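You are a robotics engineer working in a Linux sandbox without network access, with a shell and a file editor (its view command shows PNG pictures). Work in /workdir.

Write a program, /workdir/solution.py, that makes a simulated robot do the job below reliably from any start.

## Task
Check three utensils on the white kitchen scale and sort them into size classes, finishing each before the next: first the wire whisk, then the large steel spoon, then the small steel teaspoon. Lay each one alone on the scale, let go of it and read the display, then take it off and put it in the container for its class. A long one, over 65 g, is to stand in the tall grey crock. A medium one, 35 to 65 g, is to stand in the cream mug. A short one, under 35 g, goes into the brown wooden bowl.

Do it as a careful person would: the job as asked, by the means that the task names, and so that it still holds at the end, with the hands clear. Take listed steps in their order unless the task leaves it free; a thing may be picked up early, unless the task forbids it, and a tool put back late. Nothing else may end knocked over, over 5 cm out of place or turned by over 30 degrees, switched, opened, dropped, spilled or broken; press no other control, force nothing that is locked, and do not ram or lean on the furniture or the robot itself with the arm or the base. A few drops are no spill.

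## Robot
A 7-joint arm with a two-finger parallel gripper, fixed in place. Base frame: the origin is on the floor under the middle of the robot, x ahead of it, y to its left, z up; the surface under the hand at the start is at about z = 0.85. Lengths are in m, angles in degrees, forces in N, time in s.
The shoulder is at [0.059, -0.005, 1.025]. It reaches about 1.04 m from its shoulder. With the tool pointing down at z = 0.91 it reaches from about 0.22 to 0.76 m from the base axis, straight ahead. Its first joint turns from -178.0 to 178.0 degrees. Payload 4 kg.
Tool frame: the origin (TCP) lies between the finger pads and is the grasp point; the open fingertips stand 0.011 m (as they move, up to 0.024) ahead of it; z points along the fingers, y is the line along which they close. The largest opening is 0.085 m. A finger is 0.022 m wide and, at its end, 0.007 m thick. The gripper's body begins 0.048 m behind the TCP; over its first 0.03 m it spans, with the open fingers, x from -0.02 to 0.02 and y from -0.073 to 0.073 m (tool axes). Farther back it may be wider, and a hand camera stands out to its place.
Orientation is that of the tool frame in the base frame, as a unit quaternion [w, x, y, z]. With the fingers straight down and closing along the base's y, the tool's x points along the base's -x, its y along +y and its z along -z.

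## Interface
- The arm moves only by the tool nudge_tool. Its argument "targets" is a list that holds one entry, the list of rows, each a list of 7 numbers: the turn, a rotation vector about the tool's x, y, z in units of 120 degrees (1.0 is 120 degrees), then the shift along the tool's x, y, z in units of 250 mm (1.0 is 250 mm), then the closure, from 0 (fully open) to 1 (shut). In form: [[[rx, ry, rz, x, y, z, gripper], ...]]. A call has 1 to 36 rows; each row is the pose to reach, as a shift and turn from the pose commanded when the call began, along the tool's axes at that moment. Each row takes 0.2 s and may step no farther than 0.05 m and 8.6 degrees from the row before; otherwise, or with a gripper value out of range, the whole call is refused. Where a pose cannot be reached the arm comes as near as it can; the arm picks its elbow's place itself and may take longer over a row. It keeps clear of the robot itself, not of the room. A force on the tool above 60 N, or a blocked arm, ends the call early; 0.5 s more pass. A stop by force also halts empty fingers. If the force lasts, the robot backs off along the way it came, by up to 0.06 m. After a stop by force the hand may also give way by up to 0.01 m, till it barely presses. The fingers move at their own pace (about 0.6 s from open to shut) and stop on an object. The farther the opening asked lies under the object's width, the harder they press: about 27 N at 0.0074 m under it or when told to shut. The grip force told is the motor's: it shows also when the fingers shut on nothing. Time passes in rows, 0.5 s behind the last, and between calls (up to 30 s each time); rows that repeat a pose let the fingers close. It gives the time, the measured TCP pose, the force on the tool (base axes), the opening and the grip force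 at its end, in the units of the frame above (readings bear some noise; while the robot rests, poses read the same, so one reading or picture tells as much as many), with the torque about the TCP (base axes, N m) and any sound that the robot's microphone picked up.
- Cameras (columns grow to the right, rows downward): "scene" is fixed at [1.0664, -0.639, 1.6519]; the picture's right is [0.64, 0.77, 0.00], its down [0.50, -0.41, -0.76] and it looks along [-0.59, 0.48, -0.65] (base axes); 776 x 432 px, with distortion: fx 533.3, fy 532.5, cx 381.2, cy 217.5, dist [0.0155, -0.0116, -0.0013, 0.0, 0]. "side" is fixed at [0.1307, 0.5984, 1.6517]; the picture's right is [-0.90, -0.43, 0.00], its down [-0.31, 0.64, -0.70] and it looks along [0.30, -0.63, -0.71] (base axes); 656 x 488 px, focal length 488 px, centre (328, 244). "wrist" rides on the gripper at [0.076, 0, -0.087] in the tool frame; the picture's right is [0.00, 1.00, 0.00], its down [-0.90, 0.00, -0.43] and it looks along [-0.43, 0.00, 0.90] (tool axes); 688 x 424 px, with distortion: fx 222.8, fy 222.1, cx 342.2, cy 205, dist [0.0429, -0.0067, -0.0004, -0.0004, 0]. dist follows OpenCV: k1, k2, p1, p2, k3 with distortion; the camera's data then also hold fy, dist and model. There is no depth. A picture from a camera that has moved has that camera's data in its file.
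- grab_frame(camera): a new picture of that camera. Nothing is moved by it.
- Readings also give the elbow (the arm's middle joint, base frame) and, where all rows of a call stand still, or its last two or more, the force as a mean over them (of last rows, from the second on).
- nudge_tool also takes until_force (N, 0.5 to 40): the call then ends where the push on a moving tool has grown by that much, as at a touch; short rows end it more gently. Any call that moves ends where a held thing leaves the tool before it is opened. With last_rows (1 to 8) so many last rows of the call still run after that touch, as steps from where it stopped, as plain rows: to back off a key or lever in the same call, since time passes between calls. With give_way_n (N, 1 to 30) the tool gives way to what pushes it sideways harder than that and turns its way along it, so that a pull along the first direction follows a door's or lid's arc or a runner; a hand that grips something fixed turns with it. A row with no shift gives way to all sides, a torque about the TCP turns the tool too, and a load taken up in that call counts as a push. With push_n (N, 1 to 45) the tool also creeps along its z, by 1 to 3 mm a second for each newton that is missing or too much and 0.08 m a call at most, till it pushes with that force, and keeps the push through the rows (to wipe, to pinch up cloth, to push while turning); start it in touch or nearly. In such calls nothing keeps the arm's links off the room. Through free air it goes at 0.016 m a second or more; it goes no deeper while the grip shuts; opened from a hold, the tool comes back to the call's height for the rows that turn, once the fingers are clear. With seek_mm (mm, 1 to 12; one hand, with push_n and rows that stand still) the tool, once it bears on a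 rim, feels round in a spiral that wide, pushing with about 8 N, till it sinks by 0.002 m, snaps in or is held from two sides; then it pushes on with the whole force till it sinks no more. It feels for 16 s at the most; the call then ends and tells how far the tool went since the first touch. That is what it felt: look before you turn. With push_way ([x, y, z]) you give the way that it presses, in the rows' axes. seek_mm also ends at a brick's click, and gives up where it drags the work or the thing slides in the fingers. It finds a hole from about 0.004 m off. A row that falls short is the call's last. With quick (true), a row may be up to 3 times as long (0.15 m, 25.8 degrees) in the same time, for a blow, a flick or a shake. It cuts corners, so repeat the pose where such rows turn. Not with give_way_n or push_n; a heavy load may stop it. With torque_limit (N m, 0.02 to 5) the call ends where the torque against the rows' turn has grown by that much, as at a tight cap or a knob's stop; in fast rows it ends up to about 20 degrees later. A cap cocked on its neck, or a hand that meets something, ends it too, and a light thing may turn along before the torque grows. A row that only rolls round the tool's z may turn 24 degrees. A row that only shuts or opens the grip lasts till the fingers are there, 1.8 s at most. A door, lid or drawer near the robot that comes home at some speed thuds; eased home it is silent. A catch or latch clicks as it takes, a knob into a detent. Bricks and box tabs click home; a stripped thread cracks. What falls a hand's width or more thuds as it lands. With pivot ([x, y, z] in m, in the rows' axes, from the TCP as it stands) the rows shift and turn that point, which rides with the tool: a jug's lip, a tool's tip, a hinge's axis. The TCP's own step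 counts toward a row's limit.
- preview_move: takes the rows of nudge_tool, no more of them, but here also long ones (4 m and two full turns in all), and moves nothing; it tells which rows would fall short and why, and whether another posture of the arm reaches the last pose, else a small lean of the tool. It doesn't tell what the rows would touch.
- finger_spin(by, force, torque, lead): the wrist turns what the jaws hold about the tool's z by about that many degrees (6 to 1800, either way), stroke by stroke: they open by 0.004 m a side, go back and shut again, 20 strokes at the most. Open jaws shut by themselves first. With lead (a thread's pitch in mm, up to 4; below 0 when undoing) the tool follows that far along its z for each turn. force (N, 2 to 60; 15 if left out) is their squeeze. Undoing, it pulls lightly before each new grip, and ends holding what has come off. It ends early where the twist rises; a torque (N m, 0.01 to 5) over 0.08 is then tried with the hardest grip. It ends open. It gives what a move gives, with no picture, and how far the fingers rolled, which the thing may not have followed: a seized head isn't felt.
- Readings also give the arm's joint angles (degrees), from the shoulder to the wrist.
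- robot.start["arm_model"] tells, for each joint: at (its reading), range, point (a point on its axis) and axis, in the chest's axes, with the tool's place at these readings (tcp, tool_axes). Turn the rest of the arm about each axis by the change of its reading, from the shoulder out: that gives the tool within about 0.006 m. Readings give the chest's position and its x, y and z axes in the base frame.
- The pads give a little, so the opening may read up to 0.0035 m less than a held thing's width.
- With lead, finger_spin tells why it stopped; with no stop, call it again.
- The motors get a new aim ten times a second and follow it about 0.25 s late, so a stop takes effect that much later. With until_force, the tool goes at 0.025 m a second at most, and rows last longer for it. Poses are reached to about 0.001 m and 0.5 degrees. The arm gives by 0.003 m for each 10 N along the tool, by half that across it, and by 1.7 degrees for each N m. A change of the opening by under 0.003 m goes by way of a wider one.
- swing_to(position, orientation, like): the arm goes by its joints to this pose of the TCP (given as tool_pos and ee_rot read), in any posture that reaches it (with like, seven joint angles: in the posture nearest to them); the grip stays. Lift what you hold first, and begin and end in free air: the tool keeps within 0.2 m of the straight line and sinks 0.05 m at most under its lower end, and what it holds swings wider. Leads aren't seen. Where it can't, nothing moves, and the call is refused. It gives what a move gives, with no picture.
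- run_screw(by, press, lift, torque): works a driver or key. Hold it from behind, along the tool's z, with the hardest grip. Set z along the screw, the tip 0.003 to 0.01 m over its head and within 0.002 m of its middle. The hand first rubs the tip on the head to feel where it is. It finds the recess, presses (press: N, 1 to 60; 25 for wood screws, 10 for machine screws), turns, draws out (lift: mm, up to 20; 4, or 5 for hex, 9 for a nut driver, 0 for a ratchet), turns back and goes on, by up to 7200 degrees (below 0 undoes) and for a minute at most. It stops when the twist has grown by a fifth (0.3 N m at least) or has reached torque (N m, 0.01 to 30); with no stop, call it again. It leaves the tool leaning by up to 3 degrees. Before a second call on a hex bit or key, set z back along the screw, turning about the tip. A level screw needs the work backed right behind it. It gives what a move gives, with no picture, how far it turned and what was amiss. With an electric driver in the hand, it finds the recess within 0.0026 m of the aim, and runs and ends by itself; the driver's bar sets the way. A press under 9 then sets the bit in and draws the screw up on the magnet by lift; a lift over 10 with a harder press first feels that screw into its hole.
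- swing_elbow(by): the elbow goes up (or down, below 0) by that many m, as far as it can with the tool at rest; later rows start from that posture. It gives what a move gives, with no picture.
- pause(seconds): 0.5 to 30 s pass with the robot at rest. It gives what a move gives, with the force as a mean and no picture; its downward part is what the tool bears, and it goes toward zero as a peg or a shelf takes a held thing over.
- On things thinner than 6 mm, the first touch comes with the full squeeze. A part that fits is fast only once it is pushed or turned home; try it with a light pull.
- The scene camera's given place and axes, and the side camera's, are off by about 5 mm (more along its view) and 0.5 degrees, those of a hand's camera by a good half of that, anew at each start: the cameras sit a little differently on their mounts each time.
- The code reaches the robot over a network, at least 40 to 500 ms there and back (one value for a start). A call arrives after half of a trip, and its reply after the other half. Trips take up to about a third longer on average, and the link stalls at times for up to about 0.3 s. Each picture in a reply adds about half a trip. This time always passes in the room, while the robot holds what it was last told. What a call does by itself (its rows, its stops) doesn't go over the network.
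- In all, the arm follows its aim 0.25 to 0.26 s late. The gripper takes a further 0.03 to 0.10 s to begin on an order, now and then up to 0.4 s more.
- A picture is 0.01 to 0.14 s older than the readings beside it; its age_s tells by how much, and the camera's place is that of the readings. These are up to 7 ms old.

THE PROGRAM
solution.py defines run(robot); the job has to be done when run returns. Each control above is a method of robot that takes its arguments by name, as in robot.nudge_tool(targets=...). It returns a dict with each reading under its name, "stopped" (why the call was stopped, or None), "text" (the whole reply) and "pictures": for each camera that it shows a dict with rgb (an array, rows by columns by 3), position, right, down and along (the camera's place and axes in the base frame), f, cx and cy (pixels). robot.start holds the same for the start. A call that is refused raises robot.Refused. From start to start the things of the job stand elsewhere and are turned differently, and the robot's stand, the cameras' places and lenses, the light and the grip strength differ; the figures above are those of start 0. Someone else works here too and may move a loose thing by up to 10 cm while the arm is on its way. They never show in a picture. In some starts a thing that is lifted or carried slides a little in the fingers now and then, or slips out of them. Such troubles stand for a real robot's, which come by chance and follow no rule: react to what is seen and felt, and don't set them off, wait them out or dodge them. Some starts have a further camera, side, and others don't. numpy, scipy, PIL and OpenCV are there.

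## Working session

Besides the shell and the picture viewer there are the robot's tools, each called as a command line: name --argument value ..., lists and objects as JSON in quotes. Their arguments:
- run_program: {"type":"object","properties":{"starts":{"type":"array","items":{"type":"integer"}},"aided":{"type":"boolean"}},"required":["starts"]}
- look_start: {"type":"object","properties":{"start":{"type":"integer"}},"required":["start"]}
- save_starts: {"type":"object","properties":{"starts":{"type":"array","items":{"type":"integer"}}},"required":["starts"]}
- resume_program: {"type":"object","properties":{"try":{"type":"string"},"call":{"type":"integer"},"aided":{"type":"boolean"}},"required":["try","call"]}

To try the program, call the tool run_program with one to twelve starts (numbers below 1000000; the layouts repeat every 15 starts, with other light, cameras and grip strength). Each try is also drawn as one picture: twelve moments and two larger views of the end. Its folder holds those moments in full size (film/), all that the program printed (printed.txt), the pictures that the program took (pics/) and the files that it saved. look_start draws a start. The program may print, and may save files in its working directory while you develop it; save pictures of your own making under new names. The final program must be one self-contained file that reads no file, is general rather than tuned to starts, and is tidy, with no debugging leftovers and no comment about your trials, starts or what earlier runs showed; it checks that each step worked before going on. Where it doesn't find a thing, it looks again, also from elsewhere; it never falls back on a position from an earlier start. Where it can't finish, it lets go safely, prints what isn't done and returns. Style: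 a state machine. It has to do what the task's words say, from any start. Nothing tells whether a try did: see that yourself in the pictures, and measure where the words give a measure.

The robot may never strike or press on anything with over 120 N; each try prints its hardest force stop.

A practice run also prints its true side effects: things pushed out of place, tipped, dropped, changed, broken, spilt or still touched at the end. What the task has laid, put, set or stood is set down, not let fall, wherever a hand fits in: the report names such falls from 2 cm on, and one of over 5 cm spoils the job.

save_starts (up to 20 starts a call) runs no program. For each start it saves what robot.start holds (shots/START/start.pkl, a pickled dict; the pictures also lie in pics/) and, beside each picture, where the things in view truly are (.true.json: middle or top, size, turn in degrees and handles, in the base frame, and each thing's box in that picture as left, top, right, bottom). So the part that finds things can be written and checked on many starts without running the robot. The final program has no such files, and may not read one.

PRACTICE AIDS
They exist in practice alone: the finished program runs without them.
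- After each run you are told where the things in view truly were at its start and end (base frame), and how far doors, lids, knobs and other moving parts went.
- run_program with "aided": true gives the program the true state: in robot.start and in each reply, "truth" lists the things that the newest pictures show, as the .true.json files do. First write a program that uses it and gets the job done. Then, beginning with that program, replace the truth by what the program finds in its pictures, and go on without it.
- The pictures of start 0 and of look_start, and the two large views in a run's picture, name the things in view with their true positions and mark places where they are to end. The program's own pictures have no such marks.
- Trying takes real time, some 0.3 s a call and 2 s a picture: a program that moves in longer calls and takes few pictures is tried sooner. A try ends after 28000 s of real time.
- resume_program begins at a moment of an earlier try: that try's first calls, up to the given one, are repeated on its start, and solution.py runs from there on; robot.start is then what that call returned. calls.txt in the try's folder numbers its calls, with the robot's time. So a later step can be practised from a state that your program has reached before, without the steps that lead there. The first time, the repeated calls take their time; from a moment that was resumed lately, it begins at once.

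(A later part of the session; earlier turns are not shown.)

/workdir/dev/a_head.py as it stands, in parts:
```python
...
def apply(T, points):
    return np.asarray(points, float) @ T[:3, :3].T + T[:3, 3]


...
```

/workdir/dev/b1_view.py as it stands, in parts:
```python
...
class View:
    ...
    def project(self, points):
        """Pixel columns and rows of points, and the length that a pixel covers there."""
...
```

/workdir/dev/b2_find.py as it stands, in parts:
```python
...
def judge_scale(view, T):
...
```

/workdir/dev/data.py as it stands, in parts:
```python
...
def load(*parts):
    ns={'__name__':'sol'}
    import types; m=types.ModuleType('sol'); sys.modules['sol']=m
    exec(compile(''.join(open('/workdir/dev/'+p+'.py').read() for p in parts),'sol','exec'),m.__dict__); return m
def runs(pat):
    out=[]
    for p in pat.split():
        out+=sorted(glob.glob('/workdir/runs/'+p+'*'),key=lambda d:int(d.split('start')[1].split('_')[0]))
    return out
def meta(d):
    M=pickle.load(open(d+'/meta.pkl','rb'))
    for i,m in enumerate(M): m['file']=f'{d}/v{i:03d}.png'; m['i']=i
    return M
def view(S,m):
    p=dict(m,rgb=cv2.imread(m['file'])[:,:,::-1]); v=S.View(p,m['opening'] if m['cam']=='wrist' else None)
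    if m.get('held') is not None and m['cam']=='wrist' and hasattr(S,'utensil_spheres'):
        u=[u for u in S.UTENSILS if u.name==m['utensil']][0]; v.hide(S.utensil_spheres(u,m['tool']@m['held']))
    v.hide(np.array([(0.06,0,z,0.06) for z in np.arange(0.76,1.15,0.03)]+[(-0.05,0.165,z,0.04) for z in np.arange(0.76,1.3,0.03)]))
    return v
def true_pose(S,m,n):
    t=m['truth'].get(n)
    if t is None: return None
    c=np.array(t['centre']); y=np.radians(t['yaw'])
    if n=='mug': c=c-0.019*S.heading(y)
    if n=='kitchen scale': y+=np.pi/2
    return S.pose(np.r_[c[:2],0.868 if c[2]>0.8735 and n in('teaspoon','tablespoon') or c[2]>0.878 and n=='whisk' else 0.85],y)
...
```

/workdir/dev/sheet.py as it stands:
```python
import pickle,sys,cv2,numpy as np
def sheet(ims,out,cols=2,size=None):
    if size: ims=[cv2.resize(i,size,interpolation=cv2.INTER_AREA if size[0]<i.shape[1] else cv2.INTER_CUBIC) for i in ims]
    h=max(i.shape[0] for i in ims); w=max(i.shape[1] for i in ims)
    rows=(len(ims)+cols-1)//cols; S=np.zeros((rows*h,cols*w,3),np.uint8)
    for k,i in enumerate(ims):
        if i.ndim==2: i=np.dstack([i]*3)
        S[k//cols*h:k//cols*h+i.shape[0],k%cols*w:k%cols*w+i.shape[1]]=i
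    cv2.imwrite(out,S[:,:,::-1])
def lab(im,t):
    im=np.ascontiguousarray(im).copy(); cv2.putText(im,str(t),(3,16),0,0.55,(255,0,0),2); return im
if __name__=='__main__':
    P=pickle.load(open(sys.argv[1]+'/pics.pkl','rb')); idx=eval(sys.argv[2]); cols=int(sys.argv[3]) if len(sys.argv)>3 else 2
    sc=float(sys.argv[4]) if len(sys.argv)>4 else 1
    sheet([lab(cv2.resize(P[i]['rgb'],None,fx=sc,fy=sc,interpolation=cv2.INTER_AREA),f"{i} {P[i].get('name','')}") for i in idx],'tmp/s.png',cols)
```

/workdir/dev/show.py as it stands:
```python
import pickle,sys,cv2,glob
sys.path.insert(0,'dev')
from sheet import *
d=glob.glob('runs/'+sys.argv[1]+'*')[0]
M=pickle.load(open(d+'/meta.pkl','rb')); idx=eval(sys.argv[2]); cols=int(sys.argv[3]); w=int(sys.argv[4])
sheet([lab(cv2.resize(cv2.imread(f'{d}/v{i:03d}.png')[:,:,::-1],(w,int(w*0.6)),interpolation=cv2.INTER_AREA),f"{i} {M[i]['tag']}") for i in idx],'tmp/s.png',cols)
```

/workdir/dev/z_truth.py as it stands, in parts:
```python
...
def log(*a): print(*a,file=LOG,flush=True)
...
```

```bash
cd /workdir; cat dev/c_arm.py dev/d_job.py dev/z_truth.py
```

```text
# ---------------------------------------------------------------- arm and hand

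FULL_OPENING = 0.085
FINGERTIP = 0.024           # ahead of the tool's origin while the fingers are nearly shut
CAMERA_AT = np.array([0.076, 0.0, -0.087])
SHOULDER = np.array([0.06, 0.0])
ROBOT_COLUMNS = [(0.06, 0.0, 0.07, 1.15), (-0.05, 0.165, 0.04, 1.9)]    # x, y, radius, top


class Trouble(Exception):
    """A step that can't be done as things stand."""


def hand_spheres(opening):
    """The hand and wrist as spheres (x, y, z, radius) in the tool frame."""
    spheres = [(0, 0, -0.085, 0.040), (-0.042, 0, -0.095, 0.025), (0.076, 0, -0.095, 0.033),
               (0.060, 0, -0.170, 0.040)]
    spheres += [(0, 0, z, 0.048) for z in (-0.125, -0.17, -0.22, -0.27, -0.31)]
    for side in (-1, 1):
        spheres += [(0, side * (opening / 2 + 0.004), z, 0.012) for z in (0.012, -0.005, -0.022)]
        spheres += [(0, side * (opening / 2 + 0.014), -0.045, 0.020),
                    (0, side * (0.035 + 0.2 * opening), -0.070, 0.022)]
    return np.array(spheres, float)


def utensil_spheres(utensil, T):
    """A utensil whose frame is T as spheres."""
    x, half, height = np.array(utensil.outline).T
    xs = np.linspace(x[0] + 0.005, x[-1] - 0.008, 12)
    centres = np.c_[xs, 0 * xs, np.interp(xs, x, height)]
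    return np.c_[apply(T, centres), np.maximum(np.interp(xs, x, half), 0.008)]


def clearance(T, spheres, columns):
    """Least gap between spheres that ride on pose T and upright cylinders (x, y, radius, top)."""
    centres, columns = apply(T, spheres[:, :3]), np.array(columns, float)
    aside = np.linalg.norm(centres[:, None, :2] - columns[:, :2], axis=2) - columns[:, 2]
    above = centres[:, 2:] - columns[:, 3]
    gap = np.hypot(np.maximum(aside, 0), np.maximum(above, 0)) + np.minimum(np.maximum(aside, above), 0)
    return (gap - spheres[:, 3:]).min()


class Kinematics:
    """The arm's model, solved for postures with the elbow up."""

    def __init__(self, start):
        model = start["arm_model"]
        origin, axes = np.array(start["chest position"]), np.array(start["chest axes"])
        self.zero = rad(model["at"])
        self.low, self.high = (rad(model["range"]) + rad([3, -3])).T
        self.points = np.array(model["point"]) @ axes + origin
        self.axes = np.array(model["axis"]) @ axes
        self.axes /= np.linalg.norm(self.axes, axis=1, keepdims=True)
        self.tool = pose(np.array(model["tcp"]) @ axes + origin)
        self.tool[:3, :3] = Rotation.from_matrix((np.array(model["tool_axes"]) @ axes).T).as_matrix()

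    def chain(self, joints):
        """The tool's pose, and a point and the direction of each joint's axis."""
        turns = Rotation.from_rotvec(self.axes * (joints - self.zero)[:, None]).as_matrix()
        R, t, points, axes = np.eye(3), np.zeros(3), [], []
        for point, axis, turn in zip(self.points, self.axes, turns):
            points.append(R @ point + t)
            axes.append(R @ axis)
            R = R @ turn
            t = points[-1] - R @ point
        T = np.eye(4)
        T[:3, :3], T[:3, 3] = R, t
        return T @ self.tool, np.array(points), np.array(axes)

    def solve(self, T, seed=None):
        """Joint angles for pose T, or None."""
        if seed is None:
            wrist = apply(T, (0, 0, -0.31))
            azimuth = np.arctan2(wrist[1], wrist[0] - SHOULDER[0])
            seed = np.r_[azimuth, rad([20, 0, 90, 0, 40]), wrap(yaw_of(T) - azimuth)]
        joints = np.clip(seed, self.low, self.high)
        for _ in range(40):
            now, points, axes = self.chain(joints)
            turn = Rotation.from_matrix(T[:3, :3] @ now[:3, :3].T).as_rotvec()
            error = np.r_[T[:3, 3] - now[:3, 3], 0.3 * turn]
            if np.linalg.norm(error) < 3e-4:
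                return joints
            J = np.vstack([np.cross(axes, now[:3, 3] - points).T, 0.3 * axes.T])
            J[:, 2] *= 0.3
            step = J.T @ np.linalg.solve(J @ J.T + 2e-4 * np.eye(6), error)
            step[2] *= 0.3
            joints = np.clip(joints + step * min(1.0, 0.5 / np.abs(step).max()), self.low, self.high)
        return None

    def strain(self, joints):
        """How awkward a posture is: near the ends of its joints, or twisted."""
        room = np.minimum(joints - self.low, self.high - joints)
        return np.maximum(1 - room / rad([20, 20, 20, 15, 20, 15, 25]), 0).sum() + 0.3 * abs(joints[2])


class Arm:
    """Moves of the tool, and the latest readings."""

    def __init__(self, robot):
        self.robot = robot
        self.reading = robot.start
        self.model = Kinematics(robot.start)
        self.closure = 0.0

    @property
    def pose(self):
        T = pose(self.reading["tool_pos"])
        T[:3, :3] = Rotation.from_quat(np.roll(self.reading["ee_rot"], -1)).as_matrix()
        return T

    @property
    def joints(self):
        return rad(self.reading["joint angles"])

    @property
    def opening(self):
        return self.reading["grip_width"]

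    def picture(self, camera="wrist"):
        picture = self.robot.grab_frame(camera=camera)["pictures"][camera]
        return View(picture, self.opening if camera == "wrist" else None)

    def wait(self, seconds):
        self.reading = self.robot.pause(seconds=seconds)

    def set_opening(self, opening):
        self.closure = float(np.clip(1 - opening / FULL_OPENING, 0, 1))
        self.reading = self.robot.nudge_tool(targets=[[[0, 0, 0, 0, 0, 0, self.closure]]])

    def follow(self, waypoints, step=0.035, until_force=None):
        """Go through the poses in straight lines. Returns False if the move was stopped."""
        poses = [self.pose]
        for waypoint in waypoints:
            poses += line(poses[-1], waypoint, step, rad(6))
        poses = poses[1:]
        options = {"until_force": until_force} if until_force else {}
        while poses:
            origin, rows = self.pose, []
            while poses and len(rows) < 36:
                shift, turn = difference(origin, poses[0])
                if np.linalg.norm(turn) > rad(130):
                    break
                rows.append([*map(float, turn / rad(120)), *map(float, shift / 0.25), self.closure])
                goal = poses.pop(0)
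            self.reading = self.robot.nudge_tool(targets=[rows], **options)
            if self.reading["stopped"] or not close_to(self.pose, goal, 0.008, rad(3)):
                return False
        return True

    def swing(self, T, joints):
        quaternion = np.roll(Rotation.from_matrix(T[:3, :3]).as_quat(), 1)
        self.reading = self.robot.swing_to(position=T[:3, 3].tolist(), orientation=quaternion.tolist(),
                                           like=np.degrees(joints).tolist())

    def route(self, goal, spheres, columns):
        """The lowest way to the goal that keeps clear: up, across by the joints, and down."""
        start, best, best_gap = self.pose, None, -np.inf
        wanted = min(0.03, *(clearance(T, spheres, columns) - 0.003 for T in (start, goal)))
        goal_joints = self.model.solve(goal)
        if goal_joints is None:
            raise Trouble("a place is out of reach")
        lower = min(start[2, 3], goal[2, 3])
        for level in np.arange(lower, 1.36, 0.04) if lower < 1.36 else [lower]:
            ends = [moved(T, UP * max(level - T[2, 3], 0)) for T in (start, goal)]
            first, last = self.model.solve(ends[0], self.joints), self.model.solve(ends[1], goal_joints)
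            if first is None or last is None:
                continue
            count = int(np.abs(last - first).max() / rad(4)) + 2
            across = [self.model.chain(joints)[0] for joints in np.linspace(first, last, count)[1:-1]]
            way = line(start, ends[0], 0.03, 1)[:-1] + [ends[0]] * int(level > start[2, 3] + 0.002)
            way += across + [ends[1]] + line(ends[1], goal, 0.03, 1)
            gap = min(clearance(T, spheres, columns) for T in way)
            if gap >= wanted:
                return way
            if gap > best_gap:
                best, best_gap = way, gap
        if best_gap < min(wanted, 0.005):
            raise Trouble("there is no clear way")
        return best


# ---------------------------------------------------------------- the job
class Job:
    def __init__(self, robot):
        self.arm = Arm(robot)
        self.scale = None
        self.vessels = {}
        self.lying = {}
        self.filled = set()
        self.todo = list(UTENSILS)
        self.held = None
        self.grams = None

    @property
    def utensil(self):
        return self.todo[0]

    def columns(self, but=None):
        columns = ROBOT_COLUMNS + [(*self.scale[:2, 3], 0.13, COUNTER_Z + SCALE_HEIGHT)] if self.scale is not None else list(ROBOT_COLUMNS)
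        columns.append((0, 0, 3.0, COUNTER_Z))
        return columns + self.tall(but)

    def tall(self, but=None):
        columns = []
        for vessel, place in self.vessels.items():
            if vessel is not but:
                columns.append((*place[:2], vessel.radius + 0.03 * (vessel is MUG), COUNTER_Z + vessel.height))
                if vessel in self.filled and vessel is not BOWL:
                    columns.append((*place[:2], vessel.radius + 0.05, COUNTER_Z + vessel.height + 0.09))
        return columns

    def spheres(self):
        spheres = hand_spheres(self.arm.opening)
        return spheres if self.held is None else np.vstack([spheres, utensil_spheres(self.utensil, self.held)])

    def go(self, goal):
        if not self.arm.follow(self.arm.route(goal, self.spheres(), self.columns())):
            raise Trouble("a move fell short")

    def survey(self):
        first = True
        for azimuth in rad([-38, 5, 48]):
            for pitch in rad([12, 42] if azimuth != rad(5) else [42, 12]):
                T = hand_pose((0, 0, 0), azimuth, pitch)
                T = moved(T, np.r_[SHOULDER, 1.36] + 0.42 * heading(azimuth) - apply(T, CAMERA_AT))
                if first:
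                    self.arm.swing(T, self.arm.model.solve(T)); first = False
                else:
                    self.go(T)
                self.look('survey')
        self.look('survey', 'scene')
        return self.pick

    def grasps(self, lying, regrasp):
        u = self.utensil
        options = []
        for flip in (0,) if regrasp else (0, 1):
            tilt = u.grip_tilt if regrasp else 0.0
            T = lying @ hand_pose((u.grip_x, 0, 0), np.pi * (1 - flip), -tilt)
            T = T @ pose((0, 0, -FINGERTIP))
            joints = [self.arm.model.solve(moved(T, UP * h)) for h in (0, 0.11)]
            if any(j is None for j in joints): continue
            gap = clearance(T, hand_spheres(0.04), ROBOT_COLUMNS + self.tall())
            options.append((max(self.arm.model.strain(j) for j in joints) + 0.2 * abs(joints[0][6]) + 100 * max(0.02 - gap, 0), flip, T))
        return min(options, key=lambda o: o[:2])[2]

    def take(self, regrasp):
        u = self.utensil; arm = self.arm
        arm.set_opening(FULL_OPENING)
        for _ in range(4):
            T = self.grasps(self.lying[u], regrasp)
            self.go(moved(T, UP * 0.11))
            before = self.lying[u]
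            self.look('hover')
            if close_to(before, self.lying[u], 0.01, rad(8)): break
        T = self.grasps(self.lying[u], regrasp)
        arm.closure = 0.55
        arm.follow([moved(T, UP * 0.025)], 0.025)
        self.look('low')
        arm.follow([moved(T, -UP * 0.003)], 0.003, until_force=3)
        self.say('touch')
        arm.follow([moved(arm.pose, UP * 0.0015)])
        arm.set_opening(0)
        self.say('shut')
        self.held = np.linalg.inv(arm.pose) @ self.lying[u]
        self.look('shut')
        arm.follow([moved(arm.pose, UP * 0.06)], 0.015)
        self.say('lifted')
        self.look('lifted'); self.look('lifted','scene')
        if not self.holding():
            self.held = None
            return False
        return True

    def holding(self):
        return self.utensil.grip_width[0] <= self.arm.opening <= self.utensil.grip_width[1]

    def pick(self):
        return self.lay if self.take(False) else self.lost

    def lost(self):
        self.say('LOST'); self.held = None
        self.arm.follow([moved(self.arm.pose, UP * 0.1)])
        self.arm.set_opening(FULL_OPENING)
        self.look('lost'); self.look('lost','scene')
        return self.pick if self.grams is None else self.retake

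    def lay(self):
        arm, u = self.arm, self.utensil
        for _ in range(2):
            place = self.scale @ pose((PAN_X, 0, SCALE_HEIGHT), rad(135))
            T = place @ np.linalg.inv(self.held)
            self.go(moved(T, UP * 0.06))
            self.look('over scale')
            self.say('over scale')
            if not self.holding(): return self.lost
            if close_to(place, self.scale @ pose((PAN_X, 0, SCALE_HEIGHT), rad(135)), 0.01, rad(5)): break
        arm.follow([moved(T, UP * 0.02)], 0.02)
        arm.follow([moved(T, -UP * 0.005)], 0.003, until_force=2)
        self.say('laid')
        arm.set_opening(0.04)
        self.held = None
        self.lying[u] = place
        arm.follow([moved(arm.pose, UP * 0.05)], 0.02)
        return self.read

    def read(self):
        self.arm.set_opening(FULL_OPENING)
        T = hand_pose((0, 0, 0), yaw_of(self.scale), rad(15))
        T = moved(T, apply(self.scale, (-0.0, 0, 0.24)) - apply(T, CAMERA_AT))
        self.go(T)
        self.look('read')
        self.grams = {WHISK: 80, TABLESPOON: 50, TEASPOON: 20}[self.utensil]
        return self.retake

    def retake(self):
        return self.stow if self.take(True) else self.lost

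    def stow_poses(self, vessel, direction):
        u = self.utensil
        ahead = heading(direction)
        upright = pose((0, 0, 0), direction + np.pi, np.pi / 2 - vessel.lean)
        tip = self.vessels[vessel] + UP * VESSEL_FLOOR - vessel.tip_offset * ahead
        final = moved(upright, tip - apply(upright, u.tip)) @ np.linalg.inv(self.held)
        entry = moved(final, UP * (vessel.height - VESSEL_FLOOR) + vessel.tip_offset * ahead * (vessel is not BOWL))
        return moved(entry, UP * 0.03), entry, final

    def stow(self):
        arm, u = self.arm, self.utensil
        vessel = vessel_for(self.grams)
        place = self.vessels[vessel]
        radial = np.arctan2(place[1], place[0] - SHOULDER[0])
        T = hand_pose((0, 0, 0), radial, rad(25))
        T = moved(T, place + UP * (vessel.height + 0.27) - 0.07 * heading(radial) - apply(T, CAMERA_AT))
        self.go(T); self.say('over vessel'); self.look('over vessel'); self.look('over vessel', 'scene')
        if not self.holding(): return self.lost
        options = []
        for offset in rad(np.arange(-90, 91, 15)):
            poses = self.stow_poses(vessel, radial + offset)
            joints = [arm.model.solve(poses[0])]
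            if joints[0] is None: continue
            joints.append(arm.model.solve(poses[2], joints[0]))
            if joints[1] is None: continue
            gap = min(clearance(T, hand_spheres(0.04), ROBOT_COLUMNS + self.tall(vessel)) for T in poses + (poses[2] @ pose((0, 0, -0.06)),))
            options.append((max(map(arm.model.strain, joints)) + 0.5 * abs(offset) + 60 * max(0.04 - gap, 0), offset, gap))
        cost, offset, gap = min(options)
        log('stow plan', round(cost,2), np.degrees(offset), round(gap,3))
        above, entry, final = self.stow_poses(vessel, radial + offset)
        self.go(above); self.say('above'); self.look('above'); self.look('above', 'scene')
        if not self.holding(): return self.lost
        arm.follow([entry, final, moved(final, -UP * 0.02)], 0.004, until_force=2)
        log('depth', (arm.pose - final)[:3, 3].round(4))
        self.say('in'); self.look('in'); self.look('in', 'scene')
        arm.set_opening(0.035)
        self.held = None
        self.filled.add(vessel)
        arm.follow([arm.pose @ pose((0, 0, -0.07))], 0.015)
        self.say('out'); self.look('out'); self.look('out', 'scene')
        arm.follow([moved(arm.pose, UP * 0.1)])
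        self.go(moved(T, UP * 0.05)); self.look('after')
        self.todo.pop(0); self.grams = None
        return self.pick if self.todo else None

    def run(self):
        state = self.survey
        for _ in range(40):
            if not state: break
            log('==', state.__name__, self.todo[0].name)
            state = state()


def run(robot):
    Job(robot).run()

import pickle
LOG=open('log.txt','w')
def log(*a): print(*a,file=LOG,flush=True)
META=[]; LAST={}
NAMES={'utensil crock':CROCK,'mug':MUG,'wooden bowl':BOWL}
def _look(self,tag,cam='wrist'):
    r=self.arm.robot.grab_frame(camera=cam); p=dict(r['pictures'][cam]); tr={t['name']:t for t in r['truth']}
    k=len(META); cv2.imwrite(f'v{k:03d}.png',p.pop('rgb')[:,:,::-1])
    META.append(dict(p,tag=tag,cam=cam,truth=tr,opening=self.arm.opening,tool=self.arm.pose,utensil=self.utensil.name,held=self.held,t=self.arm.reading['t'])); pickle.dump(META,open('meta.pkl','wb'))
    for n,t in tr.items():
        if 'centre' not in t: continue
        c=np.array(t['centre'])
        if n in LAST and np.linalg.norm(c-LAST[n])>0.004 and not (n==self.utensil.name and self.held is not None): log('   MOVED',k,tag,n,LAST[n],c)
        LAST[n]=c
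        if n in NAMES:
            if n=='mug': c=c-0.019*heading(rad(t['yaw']))
            self.vessels[NAMES[n]]=np.r_[c[:2],COUNTER_Z]
        if n=='kitchen scale': self.scale=pose(np.r_[c[:2],COUNTER_Z],rad(t['yaw']+90))
        for u in UTENSILS:
            if u.name==n:
                if u is self.utensil and (self.held is not None or tag in('out','after','read')):
                    h=np.array(t['handles'][0]); Ti=np.linalg.inv(self.arm.pose); a=apply(Ti,c); b=apply(Ti,h); d=a-b
                    log('   ',k,tag,cam,'in hand',(b*1000).round(0),'ang',np.degrees(np.arctan2(d[2],-d[0])).round(0),np.degrees(np.arctan2(d[1],-d[0])).round(0),'|',t['centre'],t['yaw'],t['tilt'],t['foot_top_z'])
                if not (u is self.utensil and self.held is not None):
                    self.lying[u]=pose(np.r_[c[:2],0.868 if t['foot_top_z'][0]>0.86 else 0.85],rad(t['yaw']))
Job.look=_look
def _say(self,tag):
    r=self.arm.reading; log(tag,r['t'],r['tool_pos'],r['ft_force'],r['grip_width'],r['finger_force'],np.round(r['joint angles']).astype(int),(r['stopped'] or '')[:70])
Job.say=_say
def run(robot):
    try: Job(robot).run()
    except Exception:
        import traceback; log(traceback.format_exc()); print('FAILED')
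```

```bash
cd /workdir; python3 - <<'E'
import sys; sys.path.insert(0,'dev')
from data import *
M=meta('runs/006_start0')
print([(m['i'],m['tag'],m['cam']) for m in M])
print(M[0]['truth'].keys()); print(M[0]['truth']['whisk'] if 'whisk' in M[0]['truth'] else '')
E
python3 dev/show.py 006 "[0,1,2,3,4,5,6,7,8]" 3 600
```

```text
[(0, 'survey', 'wrist'), (1, 'survey', 'wrist'), (2, 'survey', 'wrist'), (3, 'survey', 'wrist'), (4, 'survey', 'wrist'), (5, 'survey', 'wrist'), (6, 'survey', 'scene'), (7, 'hover', 'wrist'), (8, 'low', 'wrist'), (9, 'shut', 'wrist'), (10, 'lifted', 'wrist'), (11, 'lifted', 'scene'), (12, 'over scale', 'wrist'), (13, 'read', 'wrist'), (14, 'hover', 'wrist'), (15, 'low', 'wrist'), (16, 'shut', 'wrist'), (17, 'lifted', 'wrist'), (18, 'lifted', 'scene'), (19, 'over vessel', 'wrist'), (20, 'over vessel', 'scene'), (21, 'above', 'wrist'), (22, 'above', 'scene'), (23, 'in', 'wrist'), (24, 'in', 'scene'), (25, 'out', 'wrist'), (26, 'out', 'scene'), (27, 'after', 'wrist'), (28, 'hover', 'wrist'), (29, 'low', 'wrist'), (30, 'shut', 'wrist'), (31, 'lifted', 'wrist'), (32, 'lifted', 'scene'), (33, 'over scale', 'wrist'), (34, 'read', 'wrist'), (35, 'hover', 'wrist'), (36, 'low', 'wrist'), (37, 'shut', 'wrist'), (38, 'lifted', 'wrist'), (39, 'lifted', 'scene'), (40, 'over vessel', 'wrist'), (41, 'over vessel', 'scene'), (42, 'above', 'wrist'), (43, 'above', 'scene'), (44, 'in', 'wrist'), (45, 'in', 'scene'), (46, 'out', 'wrist'), (47, 'out', 'scene'), (48, 'after', 'wrist'), (49, 'hover', 'wrist'), (50, 'low', 'wrist'), (51, 'shut', 'wrist'), (52, 'lifted', 'wrist'), (53, 'lifted', 'scene'), (54, 'over scale', 'wrist'), (55, 'read', 'wrist'), (56, 'hover', 'wrist'), (57, 'low', 'wrist'), (58, 'shut', 'wrist'), (59, 'lifted', 'wrist'), (60, 'lifted', 'scene'),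 (61, 'over vessel', 'wrist'), (62, 'over vessel', 'scene'), (63, 'above', 'wrist'), (64, 'above', 'scene'), (65, 'in', 'wrist'), (66, 'in', 'scene'), (67, 'out', 'wrist'), (68, 'out', 'scene'), (69, 'after', 'wrist')]
dict_keys(['whisk', 'kitchen scale pan', 'utensil crock', 'tablespoon', 'mug', 'teaspoon', 'wooden bowl', 'kitchen scale tare button', 'kitchen scale'])
{'name': 'whisk', 'centre': [0.34, -0.492, 0.873], 'size': [0.249, 0.048, 0.046], 'yaw': -10.0, 'tilt': 0, 'foot_top_z': [0.85, 0.896], 'handles': [[0.28, -0.483, 0.864]]}
```

View /workdir/tmp/s.png

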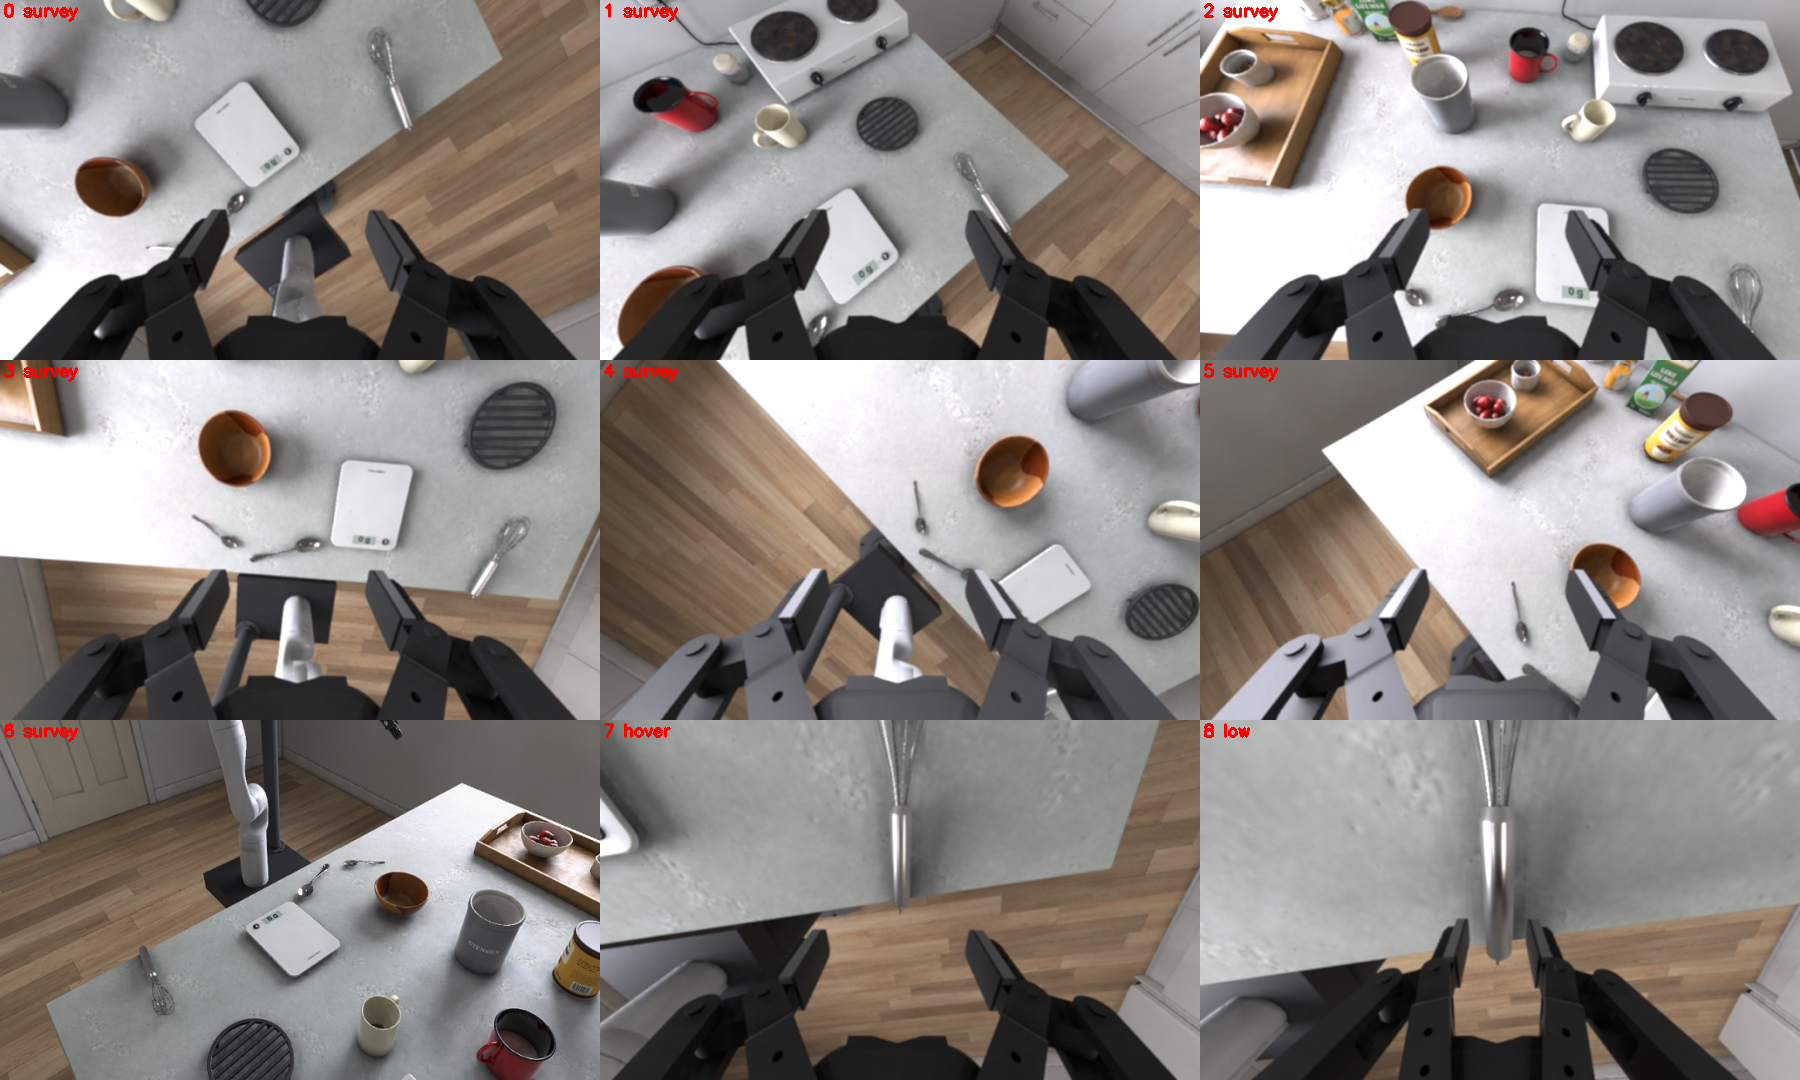

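```bash
cd /workdir; python3 - <<'E'
import sys; sys.path.insert(0,'dev')
from data import *
ims=[]
for d in runs('006 007')[:8]:
    M=[m for m in meta(d) if m['tag']=='survey' and m['cam']=='wrist'][:6]
    I=np.array([cv2.imread(m['file'])[:,:,::-1] for m in M]).astype(np.float32)
    a=np.median(I,axis=0)[220:424,190:500]
    a=np.clip((np.log(a+8)-2.3)/3*255,0,255).astype(np.uint8)
    ims.append(lab(cv2.resize(a,None,fx=1.5,fy=1.5,interpolation=cv2.INTER_CUBIC),f"{d.split('start')[1]} {M[0]['f']:.1f} {M[0]['cx']:.1f} {M[0]['cy']:.1f} {M[0]['opening']}"))
sheet(ims,'tmp/s.png',4)
E
```

```text
(no output)
```

View /workdir/tmp/s.png

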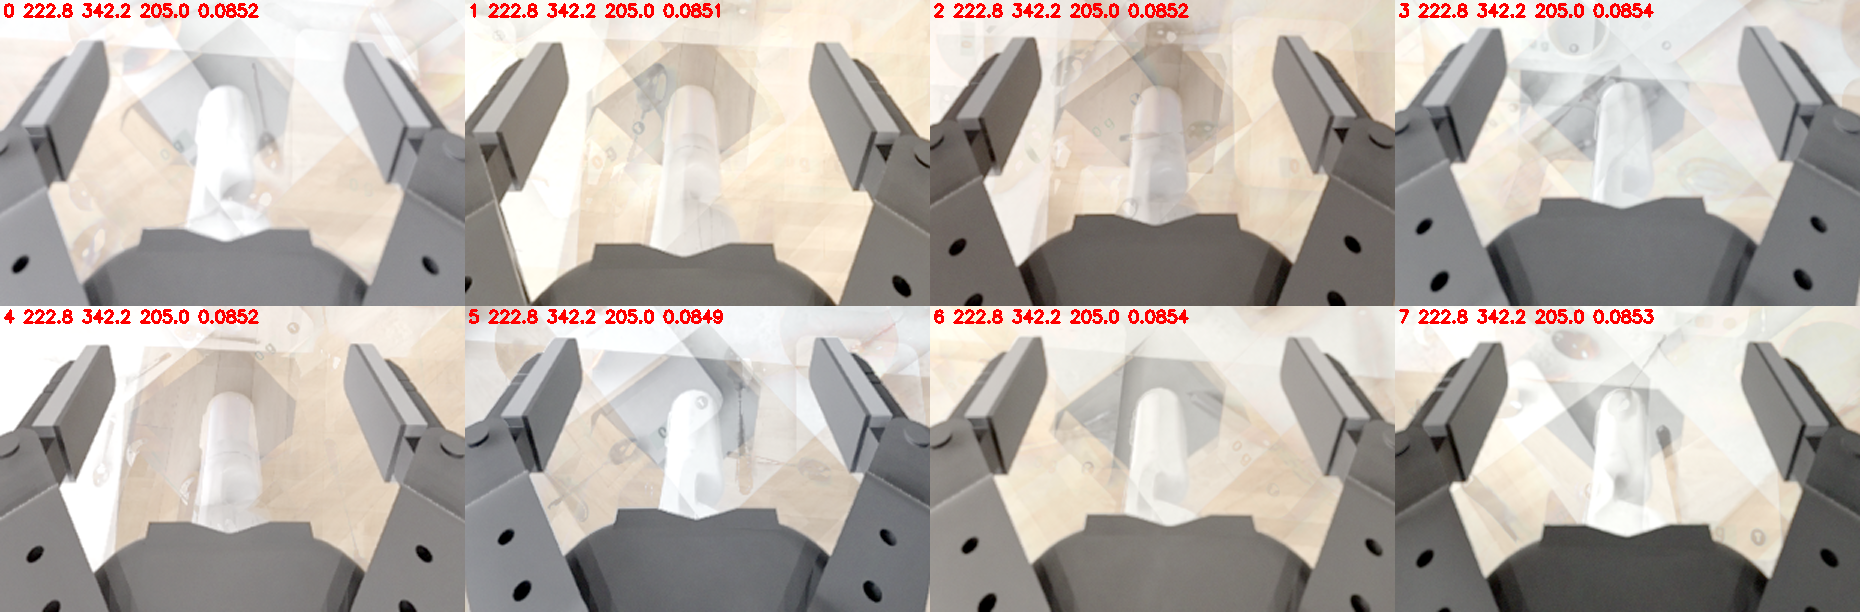

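```bash
cd /workdir; cat > tmp/cal.py <<'E'
import sys,time; sys.path.insert(0,'dev')
from data import *
from scipy import ndimage,optimize
S=load('a_head','b1_view','b2_find'); np.set_printoptions(precision=1,suppress=True,linewidth=200)
PAD=np.array([(0.011,0.0496,0.011),(0.011,0.0426,0.011),(-0.011,0.0426,0.011),(-0.011,0.0426,-0.024)])
def mount(views,tool,dbg=None):
    grey=ndimage.gaussian_filter(np.log(np.median([v.rgb.mean(axis=2) for v in views],axis=0)+8),0.7)
    slope=np.gradient(grey)
    pts=np.vstack([np.linspace(a,b,14)[1:-1] for a,b in zip(PAD,PAD[1:])])
    pts=np.stack([pts,pts*(1,-1,1)]).reshape(2,3,-1,3)
    def fit(shift):
        u,v,_=views[0].project(S.apply(tool,pts-shift))
        du,dv=np.gradient(u,axis=2),np.gradient(v,axis=2)
        across=(ndimage.map_coordinates(slope[1],[v,u],order=1)*dv-ndimage.map_coordinates(slope[0],[v,u],order=1)*du)/np.hypot(du,dv)
        if dbg is not None: dbg[:]=[u,v]
        return -(across[0]-across[1]).mean()
    g=np.arange(-0.009,0.0091,0.0015)
    best=min((np.array(s) for s in np.stack(np.meshgrid(g,g,g),-1).reshape(-1,3)),key=fit)
    r=optimize.minimize(fit,best,method='Nelder-Mead',options=dict(initial_simplex=best+0.0007*np.eye(4,3,-1),xatol=1e-4))
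    return r.x,-fit(r.x)
if __name__=='__main__':
  ims=[]
  for d in runs('006 007'):
    MM=meta(d); M=[m for m in MM if m['tag']=='survey' and m['cam']=='wrist'][:6]; V=[view(S,m) for m in M]; t0=time.time(); dbg=[]
    s,q=mount(V,M[0]['tool'],dbg); print(d.split('start')[1],s*1000,round(q,2),'%.1fs'%(time.time()-t0),end=' ')
    a=np.median([v.rgb for v in V],axis=0); a=np.clip((np.log(a+8)-2.3)/3*255,0,255).astype(np.uint8)[220:350,210:480]; a=cv2.resize(a,None,fx=3,fy=3,interpolation=cv2.INTER_CUBIC)
    for u,v in zip(dbg[0].ravel(),dbg[1].ravel()): cv2.circle(a,(int((u-210+.5)*3),int((v-220+.5)*3)),1,(255,0,0),-1)
    ims.append(a)
    for on in (0,1):
        E=[]
        for m in MM:
            if m['cam']!='wrist' or m['tag'] not in('survey','read'): continue
            T=true_pose(S,m,'kitchen scale')
            if T is None: continue
            v=view(S,m); v.position=v.position+on*m['tool'][:3,:3]@s
            j=S.judge_scale(v,T)
            if j and j[0]>.5: E.append((j[1]-T)[:2,3]*1000)
        print('|',np.sqrt((np.array(E)**2).sum(1)),end=' ')
    print()
  sheet(ims[:4],'tmp/s.png',2)
E
python3 tmp/cal.py
```

```text
0 [-8.1  8.6 -9.2] 0.08 0.9s | [3.9 4.1 6.5 5.9 4.  4.  4.1] | [16.2 17.8 17.8 19.8 19.3 18.1] 
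1 [-9.7 -7.  -1. ] 0.11 0.6s | [2.9 2.7 2.3 4.1 2.7 2.8 2.3] | [11.7 14.2 14.4 14.9 14.7 14.3] 
2 [-9.2  9.2 -5.7] 0.09 0.4s | [3.8 4.8 3.9 2.4] | [17.5 17.3 16.7 15.5] 
3 [-10.8   8.9  -4.2] 0.09 0.5s | [1.3 1.7 0.8 0.8] | [15.7] 
4 [-9.4  7.5 -4.6] 0.11 0.4s | [5.5 5.8] Traceback (most recent call last):
  File "/workdir/tmp/cal.py", line 38, in <module>
    print('|',np.sqrt((np.array(E)**2).sum(1)),end=' ')
                      ~~~~~~~~~~~~~~~~~~~~^^^
    return umr_sum(a, axis, dtype, out, keepdims, initial, where)
numpy.exceptions.AxisError: axis 1 is out of bounds for array of dimension 1
```

View /workdir/tmp/s.png

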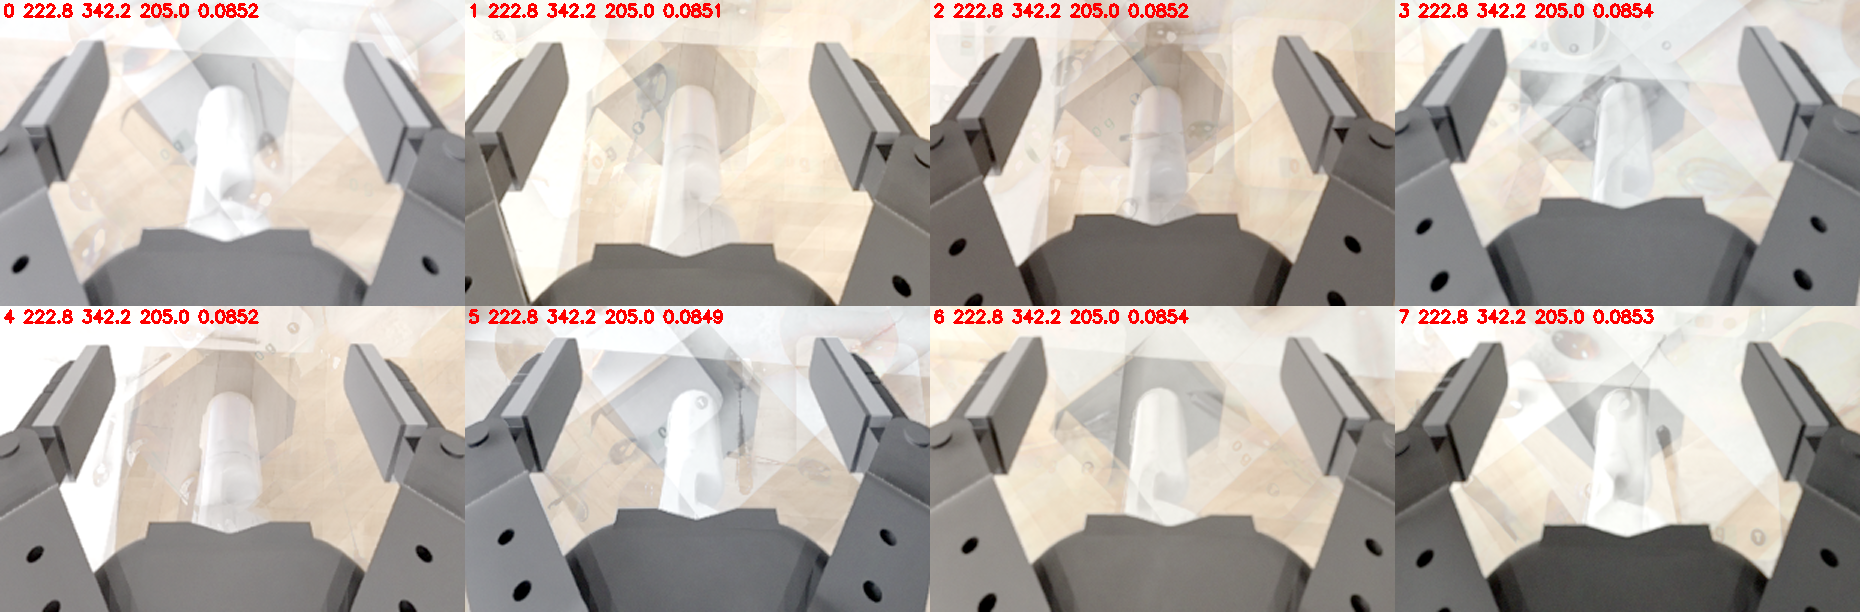

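```bash
cd /workdir; sed -i 's/return -(across\[0\]-across\[1\]).mean()/return (across[0]-across[1]).mean()/; s/np.sqrt((np.array(E)\*\*2).sum(1))/np.sqrt((np.array(E).reshape(-1,2)**2).sum(1))/' tmp/cal.py; python3 tmp/cal.py
```

```text
0 [ 2.  -0.1  3. ] 0.36 1.2s | [3.9 4.1 6.5 5.9 4.  4.  4.1] | [1.1 1.  4.3 3.2 1.1 1.1 1. ] 
1 [1.9 2.5 7. ] 0.5 0.4s | [2.9 2.7 2.3 4.1 2.7 2.8 2.3] | [4.6 3.7 2.2 2.3 2.4 2.6 2.7] 
2 [2.7 0.8 0.8] 0.53 0.7s | [3.8 4.8 3.9 2.4] | [2.5 2.  1.3 0.8] 
3 [ 0.6 -0.  -0.1] 0.43 0.5s | [1.3 1.7 0.8 0.8] | [1.  2.2 1.1 1. ] 
4 [4.  0.1 0.9] 0.48 0.5s | [5.5 5.8] | [3.6 2.7] 
5 [ 3.  -1.8  0.2] 0.46 0.5s | [3.5 3.8 1.6 1.6 1.6] | [1.4 3.2 2.1 2.1 2.2] 
6 [ 1.  -2.6  0.9] 0.42 0.5s | [2.7 2.9 2.3 1.1 2.6 3.2] | [2.7 2.5 1.6 2.4 2.  2. ] 
7 [ 1.9 -0.6  2.2] 0.6 0.5s | [0.9 0.6 0.8 1.3 1.3] | [3.  3.4 2.3 2.1 2.3] 
8 [-2.6 -0.2 -1.1] 0.4 0.3s | [0.9 1.3 1.9 1.9 2. ] | [2.9 2.2 1.2 1.2 1.1] 
9 [ 5.8 -0.5 -1.4] 0.49 0.5s | [6.1 3.2 2.7 3.9 2.6] | [1.  0.4 0.7 0.6 0.8] 
10 [4.  1.2 0.9] 0.48 0.4s | [3.3 4.1 5.6] | [0.4 0.3 2.1] 
```

View /workdir/tmp/s.png

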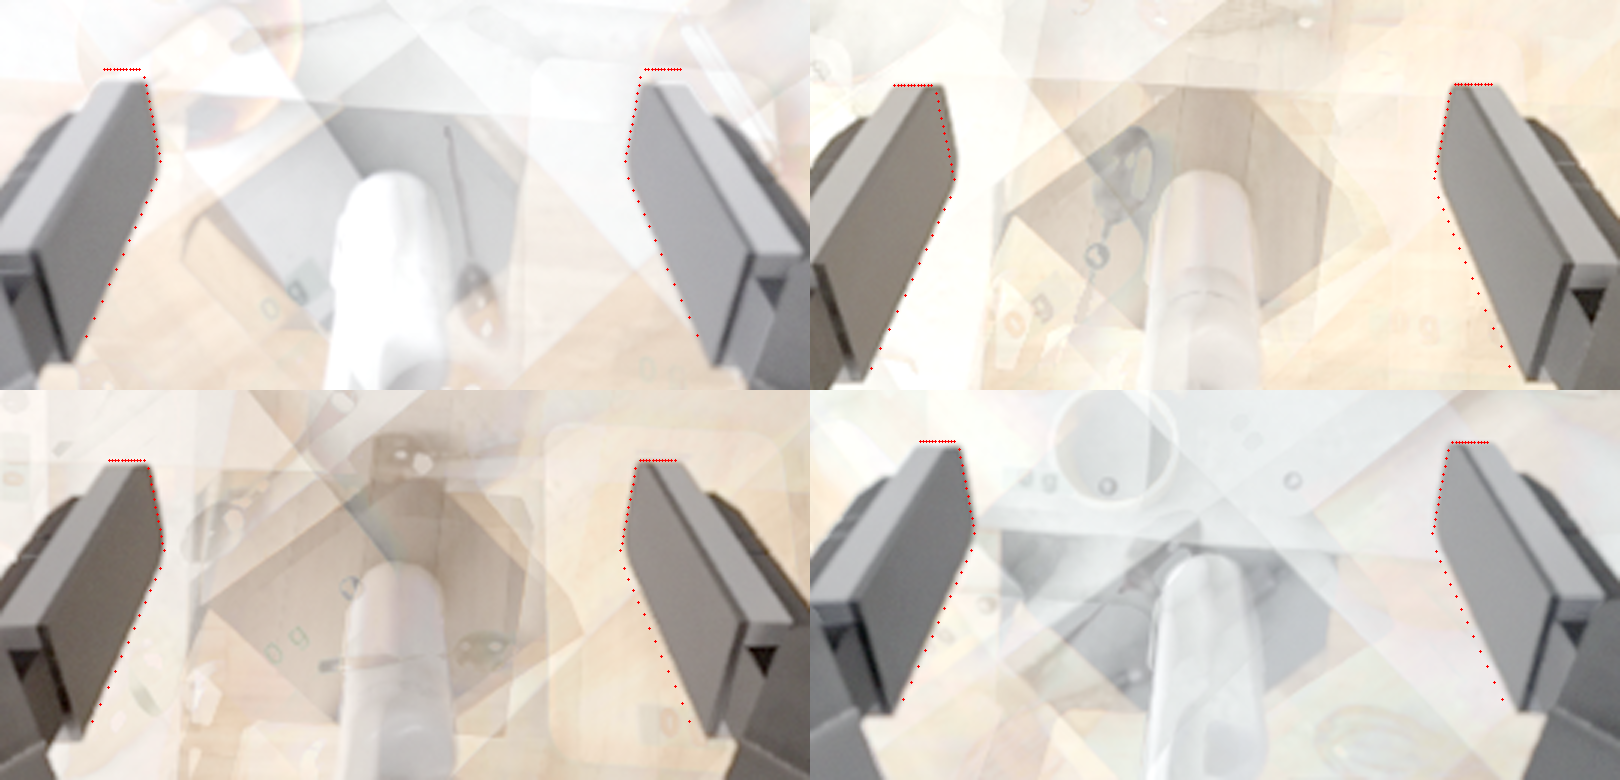

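```bash
cd /workdir; cat > tmp/cal2.py <<'E'
import sys,time; sys.path.insert(0,'dev')
from data import *
from scipy import ndimage,optimize
S=load('a_head','b1_view','b2_find'); np.set_printoptions(precision=1,suppress=True,linewidth=200)
# true mount from scale + truth: 6 dof per start, then pad edge points triangulated
D=[]
for d in runs('006 007'):
    MM=meta(d); M=[m for m in MM if m['tag']=='survey' and m['cam']=='wrist'][:6]; V=[view(S,m) for m in M]
    grey=ndimage.gaussian_filter(np.median([v.rgb.mean(axis=2) for v in V],axis=0),0.6)
    D.append((V[0],M[0]['tool'],np.gradient(np.sqrt(grey))))
def outline(p):
    out=[]
    for s,q in ((1,p[:6]),(-1,p[6:])):
        P=np.array([(0.011,0.0486+q[0],0.011+q[3]),(0.011,0.0426+q[0],0.011+q[3]),(-0.011+q[4],0.0426+q[1],0.011+q[3]),(-0.011+q[4],0.0426+q[2],-0.024)])*(1,s,1)
        out.append([np.linspace(a,b,14)[1:-1] for a,b in zip(P,P[1:])])
    return np.array(out)
def fit(shift,pts,d):
    v0,tool,slope=d
    u,v,_=v0.project(S.apply(tool,pts-shift)); du,dv=np.gradient(u,axis=2),np.gradient(v,axis=2)
    a=(ndimage.map_coordinates(slope[1],[v,u],order=1)*dv-ndimage.map_coordinates(slope[0],[v,u],order=1)*du)/np.hypot(du,dv)
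    return (a[0]-a[1]).mean()
def nm(f,x,s): return optimize.minimize(f,x,method='Nelder-Mead',options=dict(initial_simplex=x+s*np.eye(len(x)+1,len(x),-1),xatol=5e-5,maxfev=1500))
p=np.zeros(12); g=np.arange(-0.009,0.0091,0.0015); G=np.stack(np.meshgrid(g,g,g),-1).reshape(-1,3)
for it in range(4):
    pts=outline(p); sh=[]
    for d in D:
        b=min(G,key=lambda s:fit(s,pts,d)); r=nm(lambda s:fit(s,pts,d),b,0.0007); sh.append(np.r_[r.x*1000,-r.fun])
    sh=np.array(sh); print(it,p*1000,sh.mean(0),sh.std(0))
    x=sh[:,:3]/1000
    p=nm(lambda p:sum(fit(s,outline(p),d) for s,d in zip(x,D)),p,0.0006).x
print(sh)
E
python3 tmp/cal2.py
```

```text
0 [0. 0. 0. 0. 0. 0. 0. 0. 0. 0. 0. 0.] [ 2.5 -0.2  1.5  2.6] [1.7 1.3 2.3 0.3]
1 [-0.4 -0.1 -0.1 -0.1  2.3 -0.2 -0.9 -0.4 -0.2 -0.2  1.7 -0.9] [ 2.6 -0.   1.4  3.7] [1.8 1.1 2.1 0.5]
2 [-0.4 -0.3 -0.5 -0.1  3.1 -0.2 -1.  -0.6 -0.6 -0.2  2.5 -0.3] [ 2.6 -0.   1.4  3.8] [1.8 1.1 2.1 0.5]
3 [-0.4 -0.3 -0.5 -0.1  3.2 -0.3 -1.  -0.6 -0.6 -0.2  2.7  0.1] [ 2.7 -0.   1.4  3.8] [1.8 1.1 2.1 0.5]
[[ 3.9  0.1  3.9  2.9]
 [ 2.2  2.1  6.4  4.5]
 [ 2.8  0.7  1.4  3.8]
 [ 1.  -0.   0.3  3.2]
 [ 4.2 -0.1  0.8  4.1]
 [ 3.4 -1.  -0.5  3.9]
 [ 0.6 -2.3  1.5  3.2]
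 [ 2.1 -0.5  2.6  4.4]
 [-0.8  0.1 -0.   3.2]
 [ 5.7 -0.2 -1.3  4.1]
 [ 4.2  0.9  0.7  4.2]]
```

```bash
cd /workdir; sed -i 's/^PAD=.*/PAD=np.array([(0.0095,0.048,0.010),(0.0095,0.042,0.010),(-0.0095,0.042,0.010),(-0.0095,0.042,-0.024)])/; s/np.log(np.median(\[v.rgb.mean(axis=2) for v in views\],axis=0)+8)/np.sqrt(np.median([v.rgb.mean(axis=2) for v in views],axis=0))/' tmp/cal.py; python3 tmp/cal.py
```

```text
0 [ 2.4 -0.2  3.1] 2.83 1.4s | [3.9 4.1 6.5 5.9 4.  4.  4.1] | [1.  1.1 4.8 3.2 0.7 0.3 0.8] 
1 [0.8 1.9 5.4] 4.21 0.8s | [2.9 2.7 2.3 4.1 2.7 2.8 2.3] | [2.6 1.8 0.7 0.6 0.7 1.1 1.2] 
2 [1.4 0.5 0.5] 3.68 0.8s | [3.8 4.8 3.9 2.4] | [2.5 3.2 2.4 1. ] 
3 [-0.5 -0.2 -0.6] 3.11 0.5s | [1.3 1.7 0.8 0.8] | [1.5 1.3 0.6 0.9] 
4 [ 2.8 -0.3 -0.1] 3.91 0.6s | [5.5 5.8] | [3.9 3.5] 
5 [ 1.7 -1.2 -1.2] 3.66 0.5s | [3.5 3.8 1.6 1.6 1.6] | [1.5 2.2 0.5 0.5 0.6] 
6 [-0.9 -2.5  0.7] 3.11 0.6s | [2.7 2.9 2.3 1.1 2.6 3.2] | [0.9 0.7 0.8 1.9 0.5 0.7] 
7 [ 0.6 -0.8  1.7] 4.2 0.7s | [0.9 0.6 0.8 1.3 1.3] | [1.2 2.  0.9 0.7 0.8] 
8 [-2.2 -0.2 -1. ] 3.07 0.4s | [0.9 1.3 1.9 1.9 2. ] | [2.7 2.  1.  0.9 1. ] 
9 [ 4.3 -0.4 -2.2] 3.89 0.4s | [6.1 3.2 2.7 3.9 2.6] | [2.6 1.6 1.  1.  1. ] 
10 [ 2.6  0.6 -0.2] 4.01 0.6s | [3.3 4.1 5.6] | [2.1 2.5 3.3] 
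```

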